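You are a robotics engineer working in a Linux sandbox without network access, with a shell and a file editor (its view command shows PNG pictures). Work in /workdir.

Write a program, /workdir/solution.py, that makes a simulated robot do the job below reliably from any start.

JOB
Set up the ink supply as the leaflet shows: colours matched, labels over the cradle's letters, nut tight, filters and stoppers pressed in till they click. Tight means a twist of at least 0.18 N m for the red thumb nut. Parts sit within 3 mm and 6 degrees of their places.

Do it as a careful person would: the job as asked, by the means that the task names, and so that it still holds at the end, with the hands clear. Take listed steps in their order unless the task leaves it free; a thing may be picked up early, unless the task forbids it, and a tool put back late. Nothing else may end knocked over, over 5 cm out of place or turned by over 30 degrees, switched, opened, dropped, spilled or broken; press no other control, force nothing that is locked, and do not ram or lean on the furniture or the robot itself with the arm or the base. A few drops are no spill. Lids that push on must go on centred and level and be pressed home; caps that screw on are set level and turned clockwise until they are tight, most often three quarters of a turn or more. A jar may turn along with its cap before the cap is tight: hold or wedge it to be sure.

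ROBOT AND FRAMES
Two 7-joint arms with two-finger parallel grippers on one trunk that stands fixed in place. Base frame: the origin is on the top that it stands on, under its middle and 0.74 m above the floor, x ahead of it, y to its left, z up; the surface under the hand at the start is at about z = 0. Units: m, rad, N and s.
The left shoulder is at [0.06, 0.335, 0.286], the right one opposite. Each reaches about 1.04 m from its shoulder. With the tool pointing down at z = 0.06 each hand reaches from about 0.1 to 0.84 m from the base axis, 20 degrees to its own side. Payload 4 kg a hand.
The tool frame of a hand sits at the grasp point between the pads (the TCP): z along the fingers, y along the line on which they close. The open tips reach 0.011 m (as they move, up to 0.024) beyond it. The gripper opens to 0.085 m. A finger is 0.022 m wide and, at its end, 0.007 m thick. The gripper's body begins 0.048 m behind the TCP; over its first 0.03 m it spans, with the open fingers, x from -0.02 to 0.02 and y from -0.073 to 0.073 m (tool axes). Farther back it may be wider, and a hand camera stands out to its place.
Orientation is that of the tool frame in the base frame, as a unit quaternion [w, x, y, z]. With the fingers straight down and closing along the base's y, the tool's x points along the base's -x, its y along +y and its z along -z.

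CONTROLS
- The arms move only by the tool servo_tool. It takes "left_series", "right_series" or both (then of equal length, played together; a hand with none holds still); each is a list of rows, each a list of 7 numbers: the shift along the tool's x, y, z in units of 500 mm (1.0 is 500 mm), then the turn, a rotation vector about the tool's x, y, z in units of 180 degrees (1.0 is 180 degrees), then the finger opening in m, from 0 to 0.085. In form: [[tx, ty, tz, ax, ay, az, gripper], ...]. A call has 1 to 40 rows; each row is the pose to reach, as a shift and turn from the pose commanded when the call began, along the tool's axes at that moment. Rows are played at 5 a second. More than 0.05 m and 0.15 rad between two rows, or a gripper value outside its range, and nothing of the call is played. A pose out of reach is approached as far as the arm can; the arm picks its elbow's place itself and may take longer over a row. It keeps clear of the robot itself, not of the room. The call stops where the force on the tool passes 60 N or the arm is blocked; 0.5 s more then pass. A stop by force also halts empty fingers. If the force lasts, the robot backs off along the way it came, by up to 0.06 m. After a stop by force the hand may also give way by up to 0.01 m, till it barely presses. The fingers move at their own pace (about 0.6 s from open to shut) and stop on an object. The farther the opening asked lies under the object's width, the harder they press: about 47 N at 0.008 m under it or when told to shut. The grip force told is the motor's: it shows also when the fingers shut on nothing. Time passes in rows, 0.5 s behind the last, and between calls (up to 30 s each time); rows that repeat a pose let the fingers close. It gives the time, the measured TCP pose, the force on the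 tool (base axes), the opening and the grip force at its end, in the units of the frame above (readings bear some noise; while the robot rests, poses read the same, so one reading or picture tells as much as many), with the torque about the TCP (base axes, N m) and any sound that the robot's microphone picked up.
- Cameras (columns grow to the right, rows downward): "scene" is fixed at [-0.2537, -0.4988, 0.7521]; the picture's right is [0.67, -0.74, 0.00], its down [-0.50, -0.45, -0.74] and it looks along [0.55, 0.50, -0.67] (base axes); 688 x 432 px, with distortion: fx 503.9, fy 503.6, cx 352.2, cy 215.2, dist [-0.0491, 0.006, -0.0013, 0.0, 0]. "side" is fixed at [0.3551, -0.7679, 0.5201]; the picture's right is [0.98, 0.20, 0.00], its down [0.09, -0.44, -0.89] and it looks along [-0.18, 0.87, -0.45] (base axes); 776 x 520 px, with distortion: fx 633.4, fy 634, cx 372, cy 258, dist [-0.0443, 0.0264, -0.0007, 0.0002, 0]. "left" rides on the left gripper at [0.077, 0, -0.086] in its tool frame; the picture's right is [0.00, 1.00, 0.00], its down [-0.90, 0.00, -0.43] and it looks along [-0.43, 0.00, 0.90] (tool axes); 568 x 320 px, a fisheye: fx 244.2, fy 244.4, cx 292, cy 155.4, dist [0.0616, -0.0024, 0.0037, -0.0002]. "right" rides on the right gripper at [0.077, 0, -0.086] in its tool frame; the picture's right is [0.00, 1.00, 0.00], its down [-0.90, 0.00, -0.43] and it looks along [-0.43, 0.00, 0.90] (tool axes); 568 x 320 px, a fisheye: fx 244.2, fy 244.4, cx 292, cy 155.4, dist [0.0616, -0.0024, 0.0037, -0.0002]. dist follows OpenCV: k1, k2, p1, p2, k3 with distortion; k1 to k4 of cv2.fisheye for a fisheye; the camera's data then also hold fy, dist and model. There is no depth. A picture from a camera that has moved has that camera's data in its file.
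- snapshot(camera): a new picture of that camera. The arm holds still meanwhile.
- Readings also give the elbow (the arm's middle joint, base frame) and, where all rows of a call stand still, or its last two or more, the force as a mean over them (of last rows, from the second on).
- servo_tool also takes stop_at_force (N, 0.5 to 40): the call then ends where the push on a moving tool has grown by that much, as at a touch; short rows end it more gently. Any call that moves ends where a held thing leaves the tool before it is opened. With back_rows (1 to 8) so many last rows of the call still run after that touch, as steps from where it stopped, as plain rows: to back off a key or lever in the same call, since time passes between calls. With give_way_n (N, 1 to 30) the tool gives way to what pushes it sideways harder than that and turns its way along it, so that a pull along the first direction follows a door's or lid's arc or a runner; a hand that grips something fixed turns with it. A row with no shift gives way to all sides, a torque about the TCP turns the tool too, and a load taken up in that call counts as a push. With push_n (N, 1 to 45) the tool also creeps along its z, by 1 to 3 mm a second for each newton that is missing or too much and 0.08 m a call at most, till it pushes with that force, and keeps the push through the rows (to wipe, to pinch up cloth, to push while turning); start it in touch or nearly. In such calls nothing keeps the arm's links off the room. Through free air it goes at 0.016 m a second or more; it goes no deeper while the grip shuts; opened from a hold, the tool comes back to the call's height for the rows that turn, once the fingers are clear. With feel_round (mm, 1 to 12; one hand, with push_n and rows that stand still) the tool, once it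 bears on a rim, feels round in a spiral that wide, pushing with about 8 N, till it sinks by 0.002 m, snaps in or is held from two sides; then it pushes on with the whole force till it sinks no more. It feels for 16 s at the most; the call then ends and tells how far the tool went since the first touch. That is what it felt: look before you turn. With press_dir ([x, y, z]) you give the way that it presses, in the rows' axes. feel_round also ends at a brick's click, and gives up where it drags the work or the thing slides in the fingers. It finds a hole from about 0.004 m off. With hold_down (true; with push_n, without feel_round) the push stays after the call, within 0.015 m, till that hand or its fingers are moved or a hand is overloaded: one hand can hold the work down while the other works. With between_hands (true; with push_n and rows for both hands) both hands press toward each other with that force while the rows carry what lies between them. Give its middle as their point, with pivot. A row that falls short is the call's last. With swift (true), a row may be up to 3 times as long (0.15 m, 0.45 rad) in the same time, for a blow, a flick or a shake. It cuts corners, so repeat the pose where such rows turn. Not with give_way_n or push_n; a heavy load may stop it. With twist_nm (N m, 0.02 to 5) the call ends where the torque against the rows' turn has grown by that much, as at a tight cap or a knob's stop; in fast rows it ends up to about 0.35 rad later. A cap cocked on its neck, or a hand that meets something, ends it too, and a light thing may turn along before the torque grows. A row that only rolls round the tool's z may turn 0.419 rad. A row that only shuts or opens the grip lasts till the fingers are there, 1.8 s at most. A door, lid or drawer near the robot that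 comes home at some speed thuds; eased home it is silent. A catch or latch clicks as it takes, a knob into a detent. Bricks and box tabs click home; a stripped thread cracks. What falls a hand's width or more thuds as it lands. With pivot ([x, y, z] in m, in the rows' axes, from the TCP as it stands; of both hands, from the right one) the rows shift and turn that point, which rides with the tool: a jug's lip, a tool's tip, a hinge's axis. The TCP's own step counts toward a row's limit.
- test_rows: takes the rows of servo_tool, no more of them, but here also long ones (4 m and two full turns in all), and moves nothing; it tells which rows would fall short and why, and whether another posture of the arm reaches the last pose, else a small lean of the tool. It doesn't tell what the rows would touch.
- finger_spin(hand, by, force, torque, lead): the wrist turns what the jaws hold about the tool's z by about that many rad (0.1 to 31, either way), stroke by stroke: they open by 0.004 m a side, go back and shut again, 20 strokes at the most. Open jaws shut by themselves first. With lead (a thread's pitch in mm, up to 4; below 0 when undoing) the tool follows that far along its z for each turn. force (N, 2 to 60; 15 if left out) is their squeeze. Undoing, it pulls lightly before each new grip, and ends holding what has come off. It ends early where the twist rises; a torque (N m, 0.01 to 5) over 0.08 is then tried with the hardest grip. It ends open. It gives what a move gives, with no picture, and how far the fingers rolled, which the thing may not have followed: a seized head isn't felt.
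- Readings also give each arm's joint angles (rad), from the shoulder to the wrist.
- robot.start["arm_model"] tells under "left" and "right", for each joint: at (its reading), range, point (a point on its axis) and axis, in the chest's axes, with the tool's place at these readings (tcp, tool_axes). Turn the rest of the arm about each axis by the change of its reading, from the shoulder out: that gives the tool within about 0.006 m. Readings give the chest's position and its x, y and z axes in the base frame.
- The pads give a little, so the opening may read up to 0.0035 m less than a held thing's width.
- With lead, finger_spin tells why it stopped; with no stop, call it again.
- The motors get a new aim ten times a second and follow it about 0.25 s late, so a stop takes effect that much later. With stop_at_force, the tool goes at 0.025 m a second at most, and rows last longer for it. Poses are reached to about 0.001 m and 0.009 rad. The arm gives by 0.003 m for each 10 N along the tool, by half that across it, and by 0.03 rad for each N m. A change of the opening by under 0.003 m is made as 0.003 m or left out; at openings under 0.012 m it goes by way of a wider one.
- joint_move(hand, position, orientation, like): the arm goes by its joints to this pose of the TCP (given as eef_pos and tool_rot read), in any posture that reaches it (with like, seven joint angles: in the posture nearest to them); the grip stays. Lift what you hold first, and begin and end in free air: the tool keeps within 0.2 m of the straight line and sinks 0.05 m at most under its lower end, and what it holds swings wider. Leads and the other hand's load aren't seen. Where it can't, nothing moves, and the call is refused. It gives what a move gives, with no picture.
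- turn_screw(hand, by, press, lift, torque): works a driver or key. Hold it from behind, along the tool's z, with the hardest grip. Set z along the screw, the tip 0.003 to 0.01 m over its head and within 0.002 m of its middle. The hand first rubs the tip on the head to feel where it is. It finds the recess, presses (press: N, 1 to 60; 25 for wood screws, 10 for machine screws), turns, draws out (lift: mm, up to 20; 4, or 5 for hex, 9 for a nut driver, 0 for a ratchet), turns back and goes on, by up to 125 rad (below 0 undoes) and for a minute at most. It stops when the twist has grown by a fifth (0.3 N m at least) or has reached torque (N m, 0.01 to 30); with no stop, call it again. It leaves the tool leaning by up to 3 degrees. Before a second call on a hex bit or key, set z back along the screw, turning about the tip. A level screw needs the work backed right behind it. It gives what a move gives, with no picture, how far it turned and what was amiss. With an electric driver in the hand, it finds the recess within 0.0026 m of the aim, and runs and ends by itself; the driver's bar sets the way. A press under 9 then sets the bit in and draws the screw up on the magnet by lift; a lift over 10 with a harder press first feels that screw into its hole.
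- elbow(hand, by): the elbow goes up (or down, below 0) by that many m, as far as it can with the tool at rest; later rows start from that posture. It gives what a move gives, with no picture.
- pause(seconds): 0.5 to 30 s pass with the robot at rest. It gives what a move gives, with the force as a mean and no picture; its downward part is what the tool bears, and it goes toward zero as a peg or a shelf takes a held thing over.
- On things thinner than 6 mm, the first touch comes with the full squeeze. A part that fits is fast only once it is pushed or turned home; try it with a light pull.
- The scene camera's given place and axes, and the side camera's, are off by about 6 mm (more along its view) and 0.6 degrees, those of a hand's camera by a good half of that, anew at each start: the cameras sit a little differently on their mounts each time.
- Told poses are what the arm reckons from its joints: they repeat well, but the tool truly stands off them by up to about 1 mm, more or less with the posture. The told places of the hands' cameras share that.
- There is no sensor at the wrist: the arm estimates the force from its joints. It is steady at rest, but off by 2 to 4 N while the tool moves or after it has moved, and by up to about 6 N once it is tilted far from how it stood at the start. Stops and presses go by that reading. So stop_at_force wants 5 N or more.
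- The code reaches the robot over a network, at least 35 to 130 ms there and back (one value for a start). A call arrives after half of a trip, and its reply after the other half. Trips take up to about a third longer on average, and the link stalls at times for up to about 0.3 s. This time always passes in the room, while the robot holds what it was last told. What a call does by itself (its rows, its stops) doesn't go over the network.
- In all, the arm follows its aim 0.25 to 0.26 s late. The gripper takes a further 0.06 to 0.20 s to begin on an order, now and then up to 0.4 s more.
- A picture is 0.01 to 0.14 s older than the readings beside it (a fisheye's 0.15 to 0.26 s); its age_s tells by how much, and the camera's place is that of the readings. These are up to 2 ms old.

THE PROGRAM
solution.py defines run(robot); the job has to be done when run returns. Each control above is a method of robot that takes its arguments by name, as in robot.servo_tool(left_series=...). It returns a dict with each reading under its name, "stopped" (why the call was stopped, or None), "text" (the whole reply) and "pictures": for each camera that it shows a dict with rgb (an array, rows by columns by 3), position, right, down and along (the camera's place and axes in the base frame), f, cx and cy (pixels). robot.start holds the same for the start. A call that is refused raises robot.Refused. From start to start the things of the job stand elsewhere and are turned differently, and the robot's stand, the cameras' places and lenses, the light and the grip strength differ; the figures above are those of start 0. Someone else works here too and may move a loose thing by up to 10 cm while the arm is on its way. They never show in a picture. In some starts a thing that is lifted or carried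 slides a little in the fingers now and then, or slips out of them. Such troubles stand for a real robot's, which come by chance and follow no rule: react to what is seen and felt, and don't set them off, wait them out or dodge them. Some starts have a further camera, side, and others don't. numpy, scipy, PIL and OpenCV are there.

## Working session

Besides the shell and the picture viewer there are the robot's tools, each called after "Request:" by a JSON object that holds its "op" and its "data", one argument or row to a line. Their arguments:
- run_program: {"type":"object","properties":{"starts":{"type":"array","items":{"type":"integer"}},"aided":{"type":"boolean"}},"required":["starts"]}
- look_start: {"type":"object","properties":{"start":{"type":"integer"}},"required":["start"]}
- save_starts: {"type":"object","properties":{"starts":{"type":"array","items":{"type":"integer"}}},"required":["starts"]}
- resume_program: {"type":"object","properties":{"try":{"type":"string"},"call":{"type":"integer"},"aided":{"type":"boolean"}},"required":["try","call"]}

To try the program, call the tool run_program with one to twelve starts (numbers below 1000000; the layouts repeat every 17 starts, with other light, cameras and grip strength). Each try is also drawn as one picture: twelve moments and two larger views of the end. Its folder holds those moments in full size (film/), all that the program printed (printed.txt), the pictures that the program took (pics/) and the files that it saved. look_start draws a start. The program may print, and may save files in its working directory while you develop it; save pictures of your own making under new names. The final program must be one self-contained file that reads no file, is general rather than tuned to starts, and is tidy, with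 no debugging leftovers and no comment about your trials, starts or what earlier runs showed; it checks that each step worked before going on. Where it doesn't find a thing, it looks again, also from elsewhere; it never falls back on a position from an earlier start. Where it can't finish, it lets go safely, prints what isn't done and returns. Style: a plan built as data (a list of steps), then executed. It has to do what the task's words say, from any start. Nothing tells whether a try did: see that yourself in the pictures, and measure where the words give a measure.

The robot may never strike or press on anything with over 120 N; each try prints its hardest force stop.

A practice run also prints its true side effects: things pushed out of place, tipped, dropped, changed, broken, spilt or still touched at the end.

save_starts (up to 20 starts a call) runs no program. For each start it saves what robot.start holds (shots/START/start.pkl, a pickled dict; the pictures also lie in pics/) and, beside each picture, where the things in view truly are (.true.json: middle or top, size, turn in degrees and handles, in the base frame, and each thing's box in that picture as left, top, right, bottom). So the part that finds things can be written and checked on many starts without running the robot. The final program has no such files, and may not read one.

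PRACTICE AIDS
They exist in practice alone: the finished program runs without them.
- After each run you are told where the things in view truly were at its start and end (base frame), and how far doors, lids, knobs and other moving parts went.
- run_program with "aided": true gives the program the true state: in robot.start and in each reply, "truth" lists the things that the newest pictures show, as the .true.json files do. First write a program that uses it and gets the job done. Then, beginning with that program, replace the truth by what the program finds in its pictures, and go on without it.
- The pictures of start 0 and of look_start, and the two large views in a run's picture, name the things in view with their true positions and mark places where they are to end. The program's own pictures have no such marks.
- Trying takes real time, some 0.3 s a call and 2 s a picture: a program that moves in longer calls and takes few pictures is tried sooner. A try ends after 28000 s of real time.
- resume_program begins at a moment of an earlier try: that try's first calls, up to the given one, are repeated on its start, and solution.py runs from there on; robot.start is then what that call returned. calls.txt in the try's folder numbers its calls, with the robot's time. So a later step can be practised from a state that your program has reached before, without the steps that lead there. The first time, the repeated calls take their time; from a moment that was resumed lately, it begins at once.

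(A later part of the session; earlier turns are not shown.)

```bash
cd /workdir && cat src/d_arm.py src/e_bench.py
```

```text
# ---------------------------------------------------------------- the arms

OPEN = 0.085
DOWN = np.diag([-1.0, 1.0, -1.0])


def zyz(R):
    """Both ways of making up each turn from turns about z, y and z."""
    first, last = np.arctan2(R[:, 1, 2], R[:, 0, 2]), np.arctan2(R[:, 2, 1], -R[:, 2, 0])
    middle = np.arccos(np.clip(R[:, 2, 2], -1, 1))
    return np.c_[first, middle, last], np.c_[first + np.pi, -middle, last + np.pi]


def between(a, b, share):
    return Pose(a.R @ turn(share * rotvec(a.R.T @ b.R)), a.p + share * (b.p - a.p))


class Chain:
    """The joints of one arm."""

    def __init__(self, start, hand):
        model = start["arm_model"][hand]
        chest = Pose(np.array(start["chest axes"]).T, start["chest position"])
        self.at, self.limits = np.array(model["at"]), np.array(model["range"]).T
        self.points, self.axes = chest(model["point"]), unit(np.array(model["axis"]) @ chest.R.T)
        self.tool = chest @ Pose(Rotation.from_matrix(np.array(model["tool_axes"]).T).as_matrix(), model["tcp"])
        points, axes, self.raised = self.place(np.zeros(7))
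        self.signs = np.sign([axis @ (Z, Y)[j % 2] for j, axis in enumerate(axes)])
        self.shoulder = np.r_[points[0, :2], points[1, 2]]
        self.lengths = np.diff(np.r_[points[1::2, 2], self.raised.p[2]])

    def place(self, q):
        """The joints' places and axes and the tool's pose at these joint angles."""
        frame, points, axes = Pose(), [], []
        for point, axis, R in zip(self.points, self.axes, turn(self.axes * (q - self.at)[:, None])):
            points.append(frame(point))
            axes.append(frame.R @ axis)
            frame = frame @ Pose(R, point - R @ point)
        return np.array(points), np.array(axes), frame @ self.tool

    def postures(self, pose):
        """Joint angles, near enough for planning, that reach the pose with the elbow up; and their strain."""
        upper, fore, hand = self.lengths
        span = pose.p - hand * pose.R[:, 2] - self.shoulder
        reach, ahead = np.linalg.norm(span), unit(span)
        if not upper - fore + 0.05 < reach < upper + fore - 0.03:
            return np.zeros((0, 7)), np.zeros(0)
        swivel = np.linspace(-0.9, 0.9, 19)
        lift = np.arccos((upper ** 2 + reach ** 2 - fore ** 2) / (2 * upper * reach))
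        bend = np.arccos((reach ** 2 - upper ** 2 - fore ** 2) / (2 * upper * fore))
        side = unit(np.cross(Z, ahead))
        R = turn(swivel[:, None] * ahead) @ np.c_[np.cross(side, ahead), side, ahead] @ turn(-lift * Y)
        wrists = zyz((R @ turn(bend * Y)).transpose(0, 2, 1) @ pose.R @ self.raised.R.T)
        q = np.concatenate([np.c_[a, 0 * swivel + bend, b] for a in zyz(R) for b in wrists])
        q = (q * self.signs + np.pi) % (2 * np.pi) - np.pi
        slack = np.minimum(q - self.limits[0], self.limits[1] - q)
        slack[:, 5] = np.minimum(slack[:, 5], np.abs(q[:, 5]))
        strain = 1.5 * np.tile(swivel, 4) ** 2 + 12 * (np.maximum(0.5 - slack, 0) ** 2).sum(1) + 0.1 * q[:, 2] ** 2
        strain += 4 * max(1.2 - bend, 0) ** 2 + 5 * (q[:, 5] < 0)       # bending the wrist over swings the hand wide
        keep = (slack > (0.15, 0.15, 0.15, 0.045, 0.15, 0.15, 0.15)).all(1)
        return q[keep], strain[keep]

    def follow(self, q, a, b):
        """The joint angles with which a straight move from a to b would end, or None if it cannot be made."""
        distance, turning = a.gap(b)
        for share in np.linspace(0, 1, 2 + int(max(distance / 0.05, turning / 0.15)))[1:]:
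            options, strain = self.postures(between(a, b, share))
            jumps = np.linalg.norm(options - q, axis=1)
            if not len(options) or jumps.min() > 0.6:
                return None
            q = options[np.argmin(jumps + 0.1 * strain)]
        return q

    def stages(self, a, b):
        """The stops that cut a sweep from joint angles a to b into legs on which the tool goes nearly straight."""
        tools = np.array([self.place(q)[2].p for q in np.linspace(a, b, 9)])
        way, offsets = unit(tools[-1] - tools[0]), tools - tools[0]
        straying = np.linalg.norm(offsets - np.outer(offsets @ way, way), axis=1).max()
        if straying < 0.16 and min(tools[0, 2], tools[-1, 2]) - tools[:, 2].min() < 0.035:
            return []
        middle = (a + b) / 2
        return self.stages(a, middle) + [(self.place(middle)[2], middle)] + self.stages(middle, b)

    def limbs(self, q):
        """Solids round the whole arm at these joint angles."""
        points, _, tool = self.place(q)
        corners = np.array([self.shoulder * [1, 1, 0], self.shoulder, points[3], points[5], tool.p]) / MM
        return sum((beam(a, b, 120, 120, True).grown([0, 0, 0.03]) for a, b in zip(corners, corners[1:])), Solids())


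class Link:
    """The line to the robot, with its newest readings and the number of clicks heard so far."""

    def __init__(self, robot):
        self.robot, self.readings, self.clicks = robot, robot.start, 0

    def call(self, control, **arguments):
        try:
            self.readings = getattr(self.robot, control)(**arguments)
        except self.robot.Refused as refusal:
            raise Trouble(f"{control} was refused: {refusal}") from None
        self.clicks += any(word in (self.readings.get("heard") or "") for word in ("snap", "click"))
        return self.readings


class Arm:
    """One arm with its hand and camera."""

    def __init__(self, link, hand):
        self.link, self.hand = link, hand
        self.chain, self.lens = Chain(link.readings, hand), Lens()
        self.opening = OPEN
        self.load = None        # the part in the fingers
        self.hold = None        # its pose in the tool frame
        self.grasp = None       # the grip in which it was taken

    def read(self, name):
        return np.array(self.link.readings[f"{self.hand}_{name}"])

    @property
    def pose(self):
        return Pose(Rotation.from_quat(np.roll(self.read("tool_rot"), -1)).as_matrix(), self.read("eef_pos"))

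    @property
    def joints(self):
        return self.read("joint angles")

    @property
    def force(self):
        return self.read("ft_force")

    @property
    def width(self):
        return float(self.read("gripper_width"))

    @property
    def holds(self):
        """Whether the fingers stand as they would round their load."""
        return self.load is not None and -0.0055 - self.grasp.give < self.width - self.grasp.width < 0.003

    def body(self, opening):
        """The hand at this opening, unless it has a load."""
        return hand_body(self.width if self.load else opening, self.load, self.hold)

    @property
    def load_pose(self):
        return self.pose @ self.hold

    def glide(self, target, opening=None, stride=0.04, rest=0, **options):
        """A straight move; `rest` adds rows that stand still at the end."""
        self.opening = self.opening if opening is None else float(np.clip(opening, 0, OPEN))
        move = self.pose.inv() @ target
        shift, turning = move.p, rotvec(move.R)
        count = int(np.clip(max(np.linalg.norm(shift) / stride, np.linalg.norm(turning) / 0.14), 0, 39 - rest)) + 1
        shares = np.minimum(np.arange(1, count + rest + 1) / count, 1)
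        rows = [[*(share * shift / 0.5).tolist(), *(share * turning / np.pi).tolist(), self.opening] for share in shares]
        return self.link.call("servo_tool", **{f"{self.hand}_series": rows}, **options)

    def shift(self, by, **options):
        return self.glide(self.pose.shifted(by), **options)

    def grip(self, opening, rest=1):
        return self.glide(self.pose, opening, rest=rest)

    def sweep(self, target, posture):
        """A move by the joints, through free air."""
        quaternion = np.roll(Rotation.from_matrix(target.R).as_quat(), 1)
        return self.link.call("joint_move", hand=self.hand, position=target.p.tolist(),
                              orientation=quaternion.tolist(), like=posture.tolist())

    def spin(self, by, torque):
        """Turn the nut, stroke by stroke; the fingers end open."""
        reply = self.link.call("finger_spin", hand=self.hand, by=by, torque=torque, lead=float(np.sign(by)) * PITCH / MM)
        self.opening = min(self.width, OPEN)
        return reply

    def look(self):
        picture = self.link.robot.snapshot(camera=self.hand)["pictures"][self.hand]
        return View(picture, self.lens, min(self.width, OPEN))

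# ---------------------------------------------------------------- what stands where

def attitudes(count, *tips):
    """Each of the turns (about x and y, in degrees) by which a part may be tipped, at so many headings."""
    tipped = Rotation.from_euler("xy", tips, degrees=True).as_matrix()
    return np.array([spin.R @ R for R in tipped for spin in spins(count)])


@dataclass(eq=False)
class Kind:
    """One sort of part.  Lengths are in metres along its own z, from its origin."""
    shape: Shape
    attitudes: np.ndarray   # how it may be found lying
    twins: list             # the moves that leave it looking nearly the same
    size: float             # a width that no straight-sided patch of it exceeds
    slack: float            # how far from its middle it may be spotted
    foot: float             # its lower end
    depth: float            # how far it goes in, from the first touch to its seat
    proud: float            # how far short of its seat it may stop once it has found the way in
    radius: float = 0.0     # of the piece that the fingers take, if it is round
    half: float = 0.0       # half the length of that piece

    @property
    def round(self):
        return self.radius > 0

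    def height(self, R):
        """How high its origin is over what it stands or lies flat on; a standing plug has its spigot in a hole."""
        if self.round:
            return self.half if abs(R[2, 2]) > 0.8 else self.radius
        return -(shape_body(self.shape).points @ R[2]).min()


HALF_TURN, OVERTURN = Pose(turn(np.pi * Z)), Pose(turn(np.pi * X))
PLUG_ATTITUDES = np.r_[attitudes(1, (0, 0), (0, 180)), attitudes(18, (0, 47), (0, 68), (0, 90), (0, 112), (0, 131))]
TANK_ATTITUDES = attitudes(24, (0, 0), (0, 30), (0, 60), (0, 90), (30, 0), (60, 0), (90, 0))
TANK = Kind(tank_shape(), TANK_ATTITUDES, [HALF_TURN], 0.1, 0.03,
            -42 * MM, (CRADLE_TOP - SLOT_FLOOR) * MM, 4 * MM)
BAR = Kind(bar_shape(), attitudes(60, (0, 0), (90, 0), (0, 15), (0, 32)),
           [Pose(p=x * MM * X) for x in range(-42, 43, 6) if x], 0.03, 0.085, -5 * MM, 20 * MM, 9 * MM)
NUT = Kind(nut_shape(), np.r_[attitudes(1, (0, 0)), attitudes(12, (0, 25), (0, 60), (0, 90))], [], 0.04, 0.012,
           -8 * MM, 10 * MM, 8.2 * MM, 13.7 * MM, 8 * MM)
FILTER = Kind(filter_shape(), PLUG_ATTITUDES, [OVERTURN], 0.026, 0.01, -12 * MM, 7 * MM, 4.5 * MM, 8 * MM, 5 * MM)
STOPPER = Kind(stopper_shape(), PLUG_ATTITUDES, [], 0.026, 0.01, -13 * MM, 7 * MM, 4.5 * MM, 7.1 * MM, 6 * MM)
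PLUGS = (FILTER, STOPPER)


def lies(pose):
    return abs(pose.R[2, 2]) < 0.8


@dataclass(eq=False)
class Part:
    name: str
    kind: Kind
    colour: str
    seat: Pose              # where it belongs, in the frame of its base
    base: "Part" = None     # the tank that it goes into; None stands for the cradle
    pose: Pose = None       # where it was last seen; None while it is lost or carried
    offered: bool = False   # whether it has been brought to its seat yet
    fitted: bool = False

    @property
    def middle(self):
        points = shape_body(self.kind.shape).points
        return self.pose((points.max(0) + points.min(0)) / 2)


def kit():
    """The parts in the order of the leaflet."""
    def at(x, y, z):
        return upright(np.array([x, y, z]) * MM)

    top = SLOT_FLOOR + TANK_HEIGHT
    tanks = [Part(f"{colour} tank", TANK, colour, at(SLOT_X[colour], 0, top - 42))
             for colour in ("black", "cyan", "yellow", "magenta")]
    clamp = [Part("clamp bar", BAR, "white", at(0, 0, top + 6)), Part("thumb nut", NUT, "red", at(0, 0, top + 19))]
    filters = [Part(f"filter of the {tank.name}", FILTER, "cream", at(0, PORT_Y, 59), tank) for tank in tanks]
    stoppers = [Part(f"{tank.colour} stopper", STOPPER, tank.colour, at(0, -PORT_Y, 60), tank) for tank in tanks]
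    return tanks + clamp + filters + stoppers


class Body:
    """Solids together with points on them, so that gaps can be measured from either side."""

    def __init__(self, solids, points):
        self.solids, self.points = solids, points

    def __add__(self, other):
        return Body(self.solids + other.solids, np.r_[self.points, other.points])

    def placed(self, pose):
        return Body(self.solids.placed(pose), pose(self.points))

    def gap(self, other):
        """The least distance from a smaller body, as far as it is under a few centimetres."""
        low, high = other.points.min(0) - 0.04, other.points.max(0) + 0.04
        points = self.points[((self.points > low) & (self.points < high)).all(1)]
        near = self.solids.near((low + high) / 2, np.linalg.norm(high - low) / 2)
        return min(near.distance(other.points).min(), other.solids.distance(points).min(initial=1))


def body(solids, step=0.008, faces=False):
    return Body(solids, solids.skin(step, faces))


@lru_cache(None)
def shape_body(shape):
    return body(shape.solids, 0.012)


@lru_cache(None)
def finger_body(opening_mm):
    pads, links = finger_solids(opening_mm * MM)
    return body(pads, 0.006) + body((links + PALM).grown(2 * MM), 0.02)


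WRIST_BODY = body(WRIST.grown(8 * MM), 0.035, faces=True)
TRUNK = (cylinder(0, 0, 70, (0, 80)) + box((-130, 90), (-40, 40), (70, 125)) + beam((0, 0, 115), (-100, 0, 550), 60, 60, True)
         + cylinder(60, 330, 58, (0, 450)) + cylinder(60, -330, 58, (0, 450)))
TABLE = box((-1000, 1500), (-1500, 1500), (-500, 0))
# What shares the table with the board, from the board's middle: two trays, the leaflet's stand, the walls.
NEIGHBOURS = (box((-155, 110), (384, 410), (0, 72)) + box((-155, 110), (410, 710), (0, 125))
              + box((-175, 95), (-790, -468), (0, 110))
              + box((145, 400), (-340, 340), (0, 10)) + beam((245, 0, -70), (460, 0, 225), 236, 680)
              + box((390, 600), (-1500, 1500), (0, 1500)) + box((-1000, 600), (-1200, -980), (0, 1500)))


class Bench:
    """The kit on the table, as far as it has been seen."""

    def __init__(self):
        self.board = None
        self.cradle = None
        self.parts = kit()

    def things(self, but=None):
        """The shape and pose of everything of the kit that has been found."""
        found = [(BOARD, self.board), (CRADLE, self.cradle)]
        found += [(part.kind.shape, part.pose) for part in self.parts if part is not but]
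        return [(shape, pose) for shape, pose in found if pose is not None]

    def room(self, visit=None):
        """What stands round the board.  Its bounds are generous, so they give way where a part is to be fetched."""
        if self.board is None:
            return TRUNK
        neighbours = NEIGHBOURS.placed(upright(self.board.p))
        if visit is not None:
            neighbours = neighbours.grown(-np.clip(0.03 - neighbours.distance([visit])[0], 0, 0.04))
        return TRUNK + neighbours[neighbours.half.min(1) > 0]

    def screens(self, but=None, cradle=True):
        """What may hide an edge from a camera."""
        solids = [shape.solids.placed(pose) for shape, pose in self.things(but)[1:] if cradle or shape is not CRADLE]
        return sum(solids, TRUNK)

    def lookalikes(self, part):
        """The other parts of the same colour, as far as they have been found."""
        others = [other for other in self.parts if other is not part and other.colour == part.colour and other.pose]
        return sum((other.kind.shape.solids.placed(other.pose) for other in others), Solids()).grown(1.5 * MM)

    def obstacles(self, but=None, visit=None):
        fixed = Body(TABLE + self.room(visit), TRUNK.skin(0.03, faces=False))
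        return sum((shape_body(shape).placed(pose) for shape, pose in self.things(but)), fixed)

    def base_of(self, part):
        return self.cradle if part.base is None else part.base.pose

    def place_of(self, part):
        """Where the part belongs now."""
        return self.base_of(part) @ part.seat

    def sits(self, part, proud):
        """Whether the part is seen in its seat, the right way round and at most so far short of home."""
        off = self.place_of(part).inv() @ part.pose
        axes = np.diag(off.R) if part.kind in (TANK, STOPPER) else np.abs(np.diag(off.R))
        straight = axes[2] > np.cos(0.22) if part.kind.round else axes.min() > np.cos(0.25 if part.kind is BAR else 0.1)
        return straight and np.linalg.norm(off.p[:2]) < 3.5 * MM and -4 * MM < off.p[2] < proud

    def move_cradle(self, pose):
        """Note the cradle's new place on the board; what is fitted to it goes along."""
        pose = upright((*pose.p[:2], BOARD_TOP), pose.yaw)
        for part in self.parts:
            if part.fitted:
                part.pose = pose @ self.cradle.inv() @ part.pose
        self.cradle = pose

    def levels(self, part, point):
        """The heights of the surfaces on which the part may rest if it is at or next to this point."""
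        solids = BOARD.solids.placed(self.board) + self.screens(part)
        solids = solids.under((*point[:2], max(point[2], 0) + 0.012), 0.03)
        well_on_board = (np.abs(self.board.inv()(point)) < BOARD.solids.half[0] - 0.025)[:2].all()
        heights = np.unique(np.r_[[] if well_on_board else 0, solids.tops].round(4))
        return heights[heights >= min(point[2] - part.kind.size, heights.max())]
```

```bash
cd /workdir && cat src/f_pilot.py src/g_grips.py | head -c 29500
```

```text
# ---------------------------------------------------------------- moving about

CRUISE = 0.165      # the hand and its load cross the table no lower than this
# Directions in which the camera of an upright hand sees past the fingers.
SIGHTS = unit([(0.1, -0.5, -1), (0.1, 0.5, -1), (0, 0, -1), (0.62, 0, -1), (0.45, -0.45, -1), (0.45, 0.45, -1)])


def hand_body(opening, load=None, hold=None):
    hand = finger_body(int(round(opening / MM))) + WRIST_BODY
    return hand if load is None else hand + shape_body(load.kind.shape).placed(hold)


def raised(pose, hand, extra=0.0):
    """The pose lifted straight up to where the hand may cross the table."""
    return pose.shifted(Z * (max(CRUISE - pose(hand.points)[:, 2].min(), 0) + extra))


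def eye_pose(target, distance, heading, pitch, aside):
    """The tool pose whose camera looks at the target, pitched from straight down toward the heading.

    The target shows `aside` rad from the picture's middle, away from the fingers."""
    sight = turn(Z * heading) @ turn(-pitch * Y)
    lean = np.arcsin(-CAMERA_MOUNT.R[0, 2]) - aside
    R = sight @ turn(lean * Y) @ DOWN
    return Pose(R, target + distance * sight[:, 2] - R @ CAMERA_MOUNT.p)


class Pilot:
    """Takes the hands from place to place, one at a time, clear of everything known."""

    def __init__(self, robot, bench):
        self.link, self.bench = Link(robot), bench
        self.arms = [Arm(self.link, hand) for hand in HANDS]
        self.crew = list(self.arms)     # the arms that can reach the work
        self.active = None
        self.snags = []                 # (arm, pose) of aims that were not reached

    @property
    def carrier(self):
        """The arm that holds a part, if any."""
        return next((arm for arm in self.arms if arm.load), None)

    def other(self, arm):
        return self.arms[arm is self.arms[0]]

    def park_pose(self, arm):
        side = np.sign(arm.chain.shoulder[1])
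        return Pose(turn(-Z * side * 2.6) @ DOWN, (0.2, side * 0.72, 0.3))

    def ease(self, arm, pose, hand, before):
        """How awkward it is to come down on this pose from the joint angles `before`, and the angles there."""
        q, strain = arm.chain.postures(pose)
        snags = sum(other is arm and np.less(pose.gap(snag), (0.03, 0.15)).all() for other, snag in self.snags)
        costs = strain + 0.15 * np.abs(q - before).max(1, initial=0) + 2 * snags
        for k in np.argsort(costs)[:3]:
            if arm.chain.follow(q[k], pose, raised(pose, hand)) is not None:
                return costs[k], q[k]
        return np.inf, before

    def engage(self, arm):
        """Put the other arm aside before this one works."""
        if self.active is not arm:
            self.park(self.other(arm))
            self.active = arm

    def park(self, arm):
        if arm.pose.gap(self.park_pose(arm))[0] > 0.02:
            self._travel(arm, self.park_pose(arm))

    def travel(self, arm, target, opening=None, onward=None):
        """Bring the tool to a pose in free air, in a posture from which it can go on to `onward`."""
        self.engage(arm)
        with self.noting_snag(arm, onward or target):
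            self._travel(arm, target, opening, onward)

    @contextmanager
    def noting_snag(self, arm, pose):
        """Make the pose less welcome from now on if the work there goes wrong, other than by a dropped load."""
        try:
            yield
        except Trouble:
            self.snags += [(arm, pose)] * (arm.holds or not arm.load)
            raise

    def _travel(self, arm, target, opening=None, onward=None):
        opening = arm.opening if opening is None else opening
        hand = hand_body(max(arm.width, opening), arm.load, arm.hold)
        other = self.other(arm)
        obstacles = self.bench.obstacles(arm.load, min(target.p, arm.pose.p, key=lambda p: p[2])) + body(other.chain.limbs(other.joints), 0.1)
        if not self._straight(arm, target, onward or target, hand, obstacles):
            start, route = self._route(arm, target, onward or target, hand, obstacles)
            if start.gap(arm.pose)[0] > 0.004:
                self._expect(arm, arm.glide(start), start)
            for end, last in route:
                for pose, posture in arm.chain.stages(arm.joints, last) + [(end, last)]:
                    self._sweep(arm, pose, posture)
        self._expect(arm, arm.glide(target, opening, rest=3), target)

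    def _sweep(self, arm, pose, posture):
        """A move by the joints, made in halves if it is refused as a whole."""
        try:
            reply = arm.sweep(pose, posture)
        except Trouble:
            if np.abs(posture - arm.joints).max() < 0.3:
                raise
            middle = (posture + arm.joints) / 2
            self._sweep(arm, arm.chain.place(middle)[2], middle)
            return self._sweep(arm, pose, posture)
        self._expect(arm, reply, pose)

    @staticmethod
    def _expect(arm, reply, pose):
        distance, turning = arm.pose.gap(pose)
        if reply["stopped"] or distance > 0.008 or turning > 0.06:
            raise Trouble(f"the {arm.hand} hand fell short of its aim ({reply['stopped'] or 'out of reach'})")

    @staticmethod
    def _straight(arm, target, onward, hand, obstacles):
        """Whether a short straight move will do."""
        start = arm.pose
        distance, turning = start.gap(target)
        if distance > 0.35 or turning > 1.1:
            return False
        q = arm.chain.follow(arm.joints, start, target)
        if q is None or arm.chain.follow(q, target, onward) is None:
            return False
        shares = np.linspace(0, 1, 3 + int(distance / 0.015 + turning / 0.1))
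        gaps = [obstacles.gap(hand.placed(between(start, target, share))) for share in shares]
        return min(gaps) >= min(0.015, gaps[0] - 0.001, gaps[-1] - 0.001)

    def _route(self, arm, target, onward, hand, obstacles):
        """Where to rise to, and the moves by the joints that lead from there to above the target."""
        def lifts(pose, q, origin):
            """The places over the pose that can be reached straight from the origin."""
            heights = [raised(pose, hand, extra) for extra in (0, 0.06, 0.14)]
            heights += [between(pose, heights[0], 0.6), pose]
            found = [(high, q if high.gap(origin)[0] < 0.004 else arm.chain.follow(q, origin, high)) for high in heights]
            return [(rank, high, top) for rank, (high, top) in enumerate(found) if top is not None]

        postures, strain = arm.chain.postures(onward)
        costs = strain + 0.15 * np.abs(postures - arm.joints).max(1, initial=0)
        ways = [(costs[k] + 0.2 * (rank + other_rank), start, first, end, last)
                for rank, start, first in lifts(arm.pose, arm.joints, arm.pose)
                for k in np.argsort(costs)[:9:2] for other_rank, end, last in lifts(target, postures[k], onward)]
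        ways.sort(key=lambda way: way[0])
        for detour in (False, True):
            for _, start, first, end, last in ways[:12 if detour else 40]:
                for stops in self._waypoints(arm, first, last) if detour else [[]]:
                    route = stops + [(end, last)]
                    legs = zip([first] + [q for _, q in route], [q for _, q in route])
                    if all(self._sweep_is_clear(arm.chain, a, b, hand, obstacles) for a, b in legs):
                        return start, route
        raise Trouble(f"no clear way for the {arm.hand} arm")

    @staticmethod
    def _waypoints(arm, first, last):
        """Single stops high over the table, those on the shortest detours first."""
        side, stops = np.sign(arm.chain.shoulder[1]), []
        for y, spin in itertools.product((-0.1, 0.15, 0.4), spins(6)):
            pose = Pose(spin.R @ DOWN, (0.33, side * y, 0.36))
            q, strain = arm.chain.postures(pose)
            stops += [(np.abs(q[k] - first).max() + np.abs(q[k] - last).max(), pose, q[k]) for k in np.argsort(strain)[:1]]
        return [[stop[1:]] for stop in sorted(stops, key=lambda stop: stop[0])[:6]]

    @staticmethod
    def _sweep_is_clear(chain, a, b, hand, obstacles):
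        def room(joints, _, tool):
            forearm = obstacles.solids.distance(np.linspace(joints[3], joints[5], 5)).min() - 0.06
            return min(obstacles.gap(hand.placed(tool)), forearm)

        placed = [chain.place(q) for q in np.linspace(a, b, 3 + int(np.abs(b - a).max() / 0.08))]
        needed = np.clip(min(room(*placed[0]), room(*placed[-1])) - 0.003, 0.004, 0.025)
        return all(room(*place) >= needed for place in placed)

    def watch(self, target, distances, but=None, wish=lambda sights: 0):
        """Two pictures of a point from directions well apart, taken with the hand upright where that is easiest.

        `wish` gives a further cost for the directions of sight."""
        hand, obstacles, screens = hand_body(OPEN), self.bench.obstacles(), self.bench.screens(but)
        options = []
        for arm, distance, spin in itertools.product(self.crew, distances, spins(12)):
            R, sights = spin.R @ DOWN, spin(SIGHTS)
            poses = [Pose(R, target - distance * sight - R @ CAMERA_MOUNT.p) for sight in sights]
            costs = [self.ease(arm, pose, hand, arm.joints)[0] + 3 * screens.hide(pose(CAMERA_MOUNT.p), [target])[0]
                     for pose in poses]
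            for picks in map(list, itertools.combinations(range(len(poses)), 2)):
                narrow = max(1 - angle(*sights[picks]), 0)
                cost = max(costs[k] for k in picks) + 2.5 * narrow + wish(sights[picks]) + 15 * distance
                options.append((cost + 0.8 * (arm is not self.active), arm, [poses[k] for k in picks]))
        is_free = lru_cache(None)(lambda pose: obstacles.gap(hand.placed(pose)) > 0.02)
        for cost, arm, poses in sorted(options, key=lambda option: option[0]):
            if cost < np.inf and all(map(is_free, poses)):
                poses.sort(key=lambda pose: pose.gap(arm.pose)[0])
                return [self.look_from(arm, pose, poses[-1]) for pose in poses]
        views = [view for heading in (0, 90, 180, 270)
                 for view in self.gaze(target, distances[1], [(heading + aside, 25) for aside in (0, 30, -30)])]
        if len(views) < 2:
            raise Trouble("no place from which to look")
        return views

    def gaze(self, target, distance, ways, arms=None, aside=0.18, screens=None):
        """A list with one picture centred on the target, by the easiest (heading, pitch); empty if none can be had."""
        arms = [self.carrier] if self.carrier else arms or self.crew
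        obstacles, screens, options = self.bench.obstacles(), screens or Solids(), []
        for arm, (rank, (heading, pitch)) in itertools.product(arms, enumerate(ways)):
            hand, pose = arm.body(OPEN), eye_pose(target, distance, heading * DEG, pitch * DEG, aside)
            if obstacles.gap(hand.placed(pose)) > 0.012 and not screens.hide(pose(CAMERA_MOUNT.p), [target])[0]:
                cost = self.ease(arm, pose, hand, arm.joints)[0] + 0.5 * rank + 0.8 * (arm is not self.active)
                options += [(cost, arm, pose)] * int(cost < np.inf)
        for _, arm, pose in sorted(options, key=lambda option: option[0])[:3]:
            with suppress(Trouble):
                return [self.look_from(arm, pose)]
        return []

    def look_from(self, arm, pose, onward=None):
        self.travel(arm, pose, None if arm.load else OPEN, onward)
        view = arm.look()
        if arm.load:
            view.fingers += arm.load.kind.shape.solids.grown(3 * MM).placed(arm.load_pose)
        return view


# ---------------------------------------------------------------- choosing how to move a part

@dataclass(eq=False)
class Grip:
    tool: Pose              # the tool in the part's frame
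    width: float
    cost: float
    final: bool = True      # whether the part can be fitted in this grip, not just moved
    margin: float = 0.012   # how much wider the fingers are on their way to the part
    give: float = 0.0       # how much narrower the part may get by turning between them

    @property
    def opening(self):
        return self.width + self.margin


@dataclass
class Transfer:
    cost: float = np.inf
    arm: Arm = None
    start: Pose = None
    grip: Grip = None
    goal: Pose = None
    final: bool = False     # whether the goal is the part's seat, or only a rest on the way


def stances(kind, pose):
    """The frames that describe the part equally well; a lying round part has its x upward."""
    if kind in (BAR, NUT) and pose.R[2, 2] < 0:
        pose = pose @ OVERTURN
    if not kind.round:
        return [pose]
    if lies(pose):
        return [pose @ upright((0, 0, 0), np.arctan2(pose.R[2, 1], pose.R[2, 0]))]
    return [pose @ spin for spin in spins(12)]


def grips_at(tips, pointing, closing, width, cost, *more):
    """The two grips, camera to either side, that put the middle between the finger tips at `tips`."""
    return [Grip(Pose(np.c_[np.cross(y, pointing), y, pointing], tips - pointing * tip_reach(width)), width, cost, *more)
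            for y in (closing, -closing)]


def leaning_grips(kind, lean, along, corner, cost):
    """Grips across a round part with the hand leaning from its z toward its x.

    The edge of the tips crosses the axis `along` it toward -z, `corner` from that edge's far end."""
    pointing, edge = -np.cos(lean) * Z - np.sin(lean) * X, np.cos(lean) * X - np.sin(lean) * Z
    return grips_at(-along * Z + (11 * MM - corner) * edge, pointing, Y, 2 * kind.radius, cost)


@lru_cache(None)
def lying_grips(kind):
    """Grips from the upper end of a plug that lies on its side; they let it be stood up."""
    grips = []
    for lean in np.array([33, 41, 50]) * DEG:
        for along, spare, cost in ((2.2, 2, 0.8), (2.2, 3.5, 1.4), (0, 2, 2.3)):
            corner = (kind.radius - spare * MM) / np.cos(lean)
            beyond = max(corner - 22 * MM, 0) * np.sin(lean)
            grips += leaning_grips(kind, lean, along * MM + beyond, corner, cost + abs(lean - 40 * DEG))
    return grips


@lru_cache(None)
def standing_grips(kind):
    if kind is NUT:
        return [leaning_grips(kind, 0, along * MM, 11 * MM, 0.3 * (4 - along))[0] for along in (4, 1)]
    return [grip for lean, along, corner in ((0, 2.2, 11), (0.3, 2, 17), (0.55, 1, 17.5))
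            for grip in leaning_grips(kind, lean, along * MM, corner * MM, 2 * lean)]


def pinches(kind, pose):
    """Grips from any side on a round part, however it lies; they are good only for moving it."""
    points, grips, up = kind.shape.solids.skin(0.001), [], pose.R[2]
    for heading in np.arange(0, 180, 15) * DEG:
        closing = turn(up * heading) @ unit(np.cross(up, Z) if lies(pose) else np.cross(up, X))
        across = points @ closing
        width = np.ptp(across)
        touches = np.array([points[side * across > (side * across).max() - 0.4 * MM].mean(0) for side in (1, -1)])
        skew = angle(touches[0] - touches[1], closing)
        for lean in np.array([0, 15, -15, 28, -28, 40, -40, 52, -52]) * DEG if skew < 0.5 else []:
            pointing = turn(closing * lean) @ -up
            edge = np.cross(closing, pointing)
            play = 8.5 * MM - np.ptp(touches @ edge) / 2
            for depth, aside, margin in itertools.product((4.5, 2.7), (0, 1, -1), (12, 7)):
                tips = touches.mean(0) + pointing * (np.ptp(touches @ pointing) / 2 + depth * MM) + aside * play * edge
                cost = 2 + 3 * skew + abs(lean) + 0.7 * abs(aside) + 0.4 * (4.5 - depth) + 0.2 * (12 - margin)
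                grips += grips_at(tips, pointing, closing, width, cost, False, margin * MM, width - 2 * kind.radius)
    return grips


@lru_cache(None)
def tank_grips():
    """By the upper end, to fit it; or anywhere else, from any side, to move it."""
    grips, ways = [], ((Y, 0.048), (X, 0.030))
    for (closing, width), lean, depth in itertools.product(ways, np.arange(-60, 61, 15) * DEG, (24, 14, 5)):
        pointing = turn(closing * lean) @ -Z
        grips += grips_at((28 * Z + depth * pointing) * MM, pointing, closing, width, 2 * abs(lean) + (24 - depth) / 12)
    for (closing, width), lean, z in itertools.product(ways, np.arange(0, 360, 22.5) * DEG, (0, 18, -18, 36, -36)):
        pointing = turn(closing * lean) @ -Z
        for depth, margin in ((10, 12), (-2, 12), (-2, 7), (-13, 12))[:4 if closing is X else 3]:
            cost = 1 + abs(z) / 24 + (10 - depth) / 20 + 0.2 * (12 - margin)
            tips = (z * Z + depth * pointing) * MM
            if abs(tips[2] - 0.006 * pointing[2]) < 0.038:
                grips += grips_at(tips, pointing, closing, width, cost, False, margin * MM)
    return grips


@lru_cache(None)
def bar_grips():
    """Across its width; or across its height, so as to tip it back when it lies on its side."""
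    grips = []
    for x, lean in itertools.product((0, 0.02, -0.02, 0.053, -0.053), (0, 0.25, -0.25, 0.5, -0.5)):
        cost = 20 * abs(x) + 4 * abs(lean)
        grips += grips_at(x * X + (8 * abs(np.sin(lean)) - 3) * MM * Z, turn(Y * lean) @ -Z, Y, 0.014, cost)
        for side in (Y, -Y):
            grips += grips_at(x * X + 2 * MM * side, turn(Z * lean) @ side, Z, 0.010, cost, False)
    return grips


def grips_for(kind, pose, final):
    """(frame, grip) for each grip on a part that has this pose; with `final`, only those that it can be fitted in."""
    frames = stances(kind, pose)
    if not kind.round:
        grips = tank_grips() if kind is TANK else bar_grips()
    elif lies(pose):
        grips = [] if kind is NUT else lying_grips(kind)
    else:
        grips = standing_grips(kind) if frames[0].R[2, 2] > 0 else []
    spare = [(frames[0], grip) for grip in pinches(kind, frames[0])] if kind.round and not final else []
    return [(frame, grip) for frame in frames for grip in grips if grip.final or not final] + spare


def rest_attitudes(kind, pose):
    """(cost, turn) for the ways in which a part may be put down, to be taken afresh."""
    if kind in PLUGS:
        return [(0, spin.R @ turn(-Y * np.pi / 2)) for spin in spins(10)]
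    if kind is NUT:
        return [(0, spin.R @ R) for spin in spins(8) for R in (np.eye(3), OVERTURN.R)]
    rests = [(0, spin.R) for spin in spins(8)]
    if kind is TANK and pose.R[2, 2] < 0.8:
        axis = np.argmax(np.abs(pose.R[2, :2]))
        rests += [(2, spin.R @ swing(pose.R[:, axis] * np.sign(pose.R[2, axis]), Z) @ pose.R) for spin in spins(8)]
    if kind is BAR and lies(pose):
        rests += [(2, spin.R @ turn(X * roll)) for spin in spins(4) for roll in (0.6, -0.6)]
    return rests


def crowding(obstacles, own, tool, grip):
    """How tight it is for the hand to come down to a grip, or to leave it; infinite where it would touch."""
    room = obstacles.gap(hand_body(grip.width).placed(tool))
    for lift in (0, 0.015, 0.035, 0.06):
        if room < 1.2 * MM:
            return np.inf
        hand = hand_body(grip.opening).placed(tool.shifted(lift * Z))
        room = min(room, obstacles.gap(hand), own.gap(hand))
    return np.inf if room < 1.2 * MM else max(1 - room / 0.004, 0)


class Planner:
    """Chooses the arm, the grip and the goal for the next move of one part."""

    def __init__(self, pilot, bench, part):
        self.pilot, self.bench, self.part = pilot, bench, part
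        self.obstacles, self.body = bench.obstacles(part), shape_body(part.kind.shape)
        turns = spins({TANK: 1, BAR: 2, NUT: 12}.get(part.kind, 24))
        self.seat = bench.place_of(part)
        self.seats = [(0, self.seat @ spin) for spin in turns]
        if part.kind in PLUGS:      # a plug may be let go half way in, where the fingers cannot follow it
            self.seats += [(4, pose.shifted(3.7 * MM * Z)) for _, pose in self.seats]
        self.seating = lru_cache(None)(lambda arm, grip: self.placing(arm, grip, self.seats, arm.joints))

    def plan(self, afresh=False):
        """The move to the part's seat, or else to a rest from where that is possible."""
        best = Transfer() if afresh else self.fitting(self.ways(True))
        if best.cost > 6:
            ways = self.ways(False)
            for rests in self.rests() if ways else []:
                best = min(best, self.resting(ways, rests), key=lambda move: move.cost)
                if best.cost < ways[0][0] + 7:
                    break
        if best.arm is None:
            raise Trouble(f"no way of moving the {self.part.name} is clear")
        return best

    def in_place(self, grip):
        """How to get at the part with this grip where it sits in its seat."""
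        frames = [(0, self.seat.shifted(Z * (self.part.pose.p[2] - self.seat.p[2])) @ spin) for spin in spins(12)]
        moves = []
        for arm in self.pilot.crew:
            cost, frame = self.placing(arm, grip, frames, arm.joints)
            moves.append(Transfer(cost + 0.8 * (arm is not self.pilot.active), arm, frame, grip))
        best = min(moves, key=lambda move: move.cost)
        if best.start is None:
            raise Trouble(f"the {self.part.name} cannot be got at")
        return best

    def ways(self, final):
        """The ways of having the part in a hand: as it is held already, or else by taking it where it lies."""
        arm = self.pilot.carrier
        if arm is None:
            return self.pickings(self.part.pose, final)
        grip = replace(arm.grasp, tool=arm.hold.inv())
        return [(0, arm, None, grip, arm.joints)] * (grip.final or not final)

    def pickings(self, pose, final):
        """(cost, arm, start, grip, joint angles) for each way of taking the part at this pose, easiest first."""
        obstacles, own = self.bench.obstacles(self.part, pose.p), self.body.placed(pose)
        ways = []
        for start, grip in sorted(grips_for(self.part.kind, pose, final), key=lambda item: item[1].cost):
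            tool = start @ grip.tool
            arms = [arm for arm in self.pilot.crew if tool.R[2, 2] < -0.3 and len(arm.chain.postures(tool)[0])]
            cost = grip.cost + crowding(obstacles, own, tool, grip) if arms else np.inf
            for arm in arms if cost < np.inf else []:
                strain, q = self.pilot.ease(arm, tool, hand_body(grip.width), arm.joints)
                ways += [(cost + strain + 0.8 * (arm is not self.pilot.active), arm, start, grip, q)] * int(strain < np.inf)
            if len(ways) > 400:
                break
        return sorted(ways, key=lambda way: way[0])

    def placing(self, arm, grip, goals, before, best=(np.inf, None)):
        """The easiest of the (cost, pose) goals for the part held in this grip, with its whole cost."""
        hand = hand_body(grip.width, self.part, grip.tool.inv())
        for cost, goal in goals:
            tool = goal @ grip.tool
            if cost < best[0] and tool.R[2, 2] < (-0.3 if lies(goal) else 0.1):
                cost += arm.chain.postures(tool)[1].min(initial=np.inf) / 2
                cost += crowding(self.obstacles, self.body.placed(goal), tool, grip) if cost < best[0] else 0
                cost += self.pilot.ease(arm, tool, hand, before)[0] / 2 if cost < best[0] else 0
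                best = (cost, goal) if cost < best[0] else best
        return best

    def fitting(self, ways):
        """The best move to the seat by one of these ways of taking the part."""
        best = Transfer()
        for cost, arm, start, grip, _ in ways:
            more, goal = self.seating(arm, grip) if cost < best.cost else (np.inf, None)
            if cost + more < best.cost:
                best = Transfer(cost + more, arm, start, grip, Pose(goal.R, self.seat.p), True)
        return best

    def resting(self, ways, rests):
        """The best move to one of the rests; the search ends once a few are known."""
        best, patience = Transfer(), np.inf
        for cost, arm, start, grip, q in ways:
            more, goal = self.placing(arm, grip, rests, q, (best.cost - cost, None))
            if goal is not None:
                best, patience = Transfer(cost + more, arm, start, grip, goal), min(patience, 40)
            patience -= 1
            if patience < 0:
                break
        return best

    def onward(self, pose):
        """What it would cost to fit the part from this pose; at most the price of yet another rest."""
        return min(self.fitting(self.pickings(pose, True)).cost, 10)

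    def rests(self):
        """Lists of (cost, pose) at which the part may be put down, one list for each place."""
        kind, pose = self.part.kind, self.part.pose or self.pilot.carrier.load_pose
        for spot in self.free_spots(pose.p):
            flat = [(cost, Pose(R, spot + Z * kind.height(R))) for cost, R in rest_attitudes(kind, pose)]
            flat = [(cost + self.onward(rest), rest) for cost, rest in flat]
            rests = [(cost + 400 * drop, rest.shifted(Z * drop)) for cost, rest in flat for drop in (0, 0.003, 0.006)]
            yield sorted(rests, key=lambda rest: rest[0])

    def free_spots(self, origin):
        """Places on the board with room round them, in easy reach and not far out of the way from the origin."""
        bench, spots = self.bench, []
        grid = bench.board([(x, y, BOARD_TOP) for x in np.arange(-0.1, 0.11, 0.02) for y in np.arange(-0.26, 0.27, 0.02)])
        room = (bench.screens(self.part) + bench.room() + BOARD.solids[1:].placed(bench.board)).distance(grid + 0.008 * Z)
        needed = min(np.linalg.norm(self.body.points, axis=1).max() + 0.008, 0.9 * room.max())
        remoteness = sum(np.linalg.norm(grid - point, axis=1) for point in ((0.4, 0, 0), origin, self.seat.p))
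        for k in np.argsort(0.06 * remoteness - np.minimum(room, needed + 0.05)):
            if room[k] > needed and all(np.linalg.norm(grid[k] - spot) > 0.07 for spot in spots):
                spots.append(grid[k])
        return spots[:4]
```

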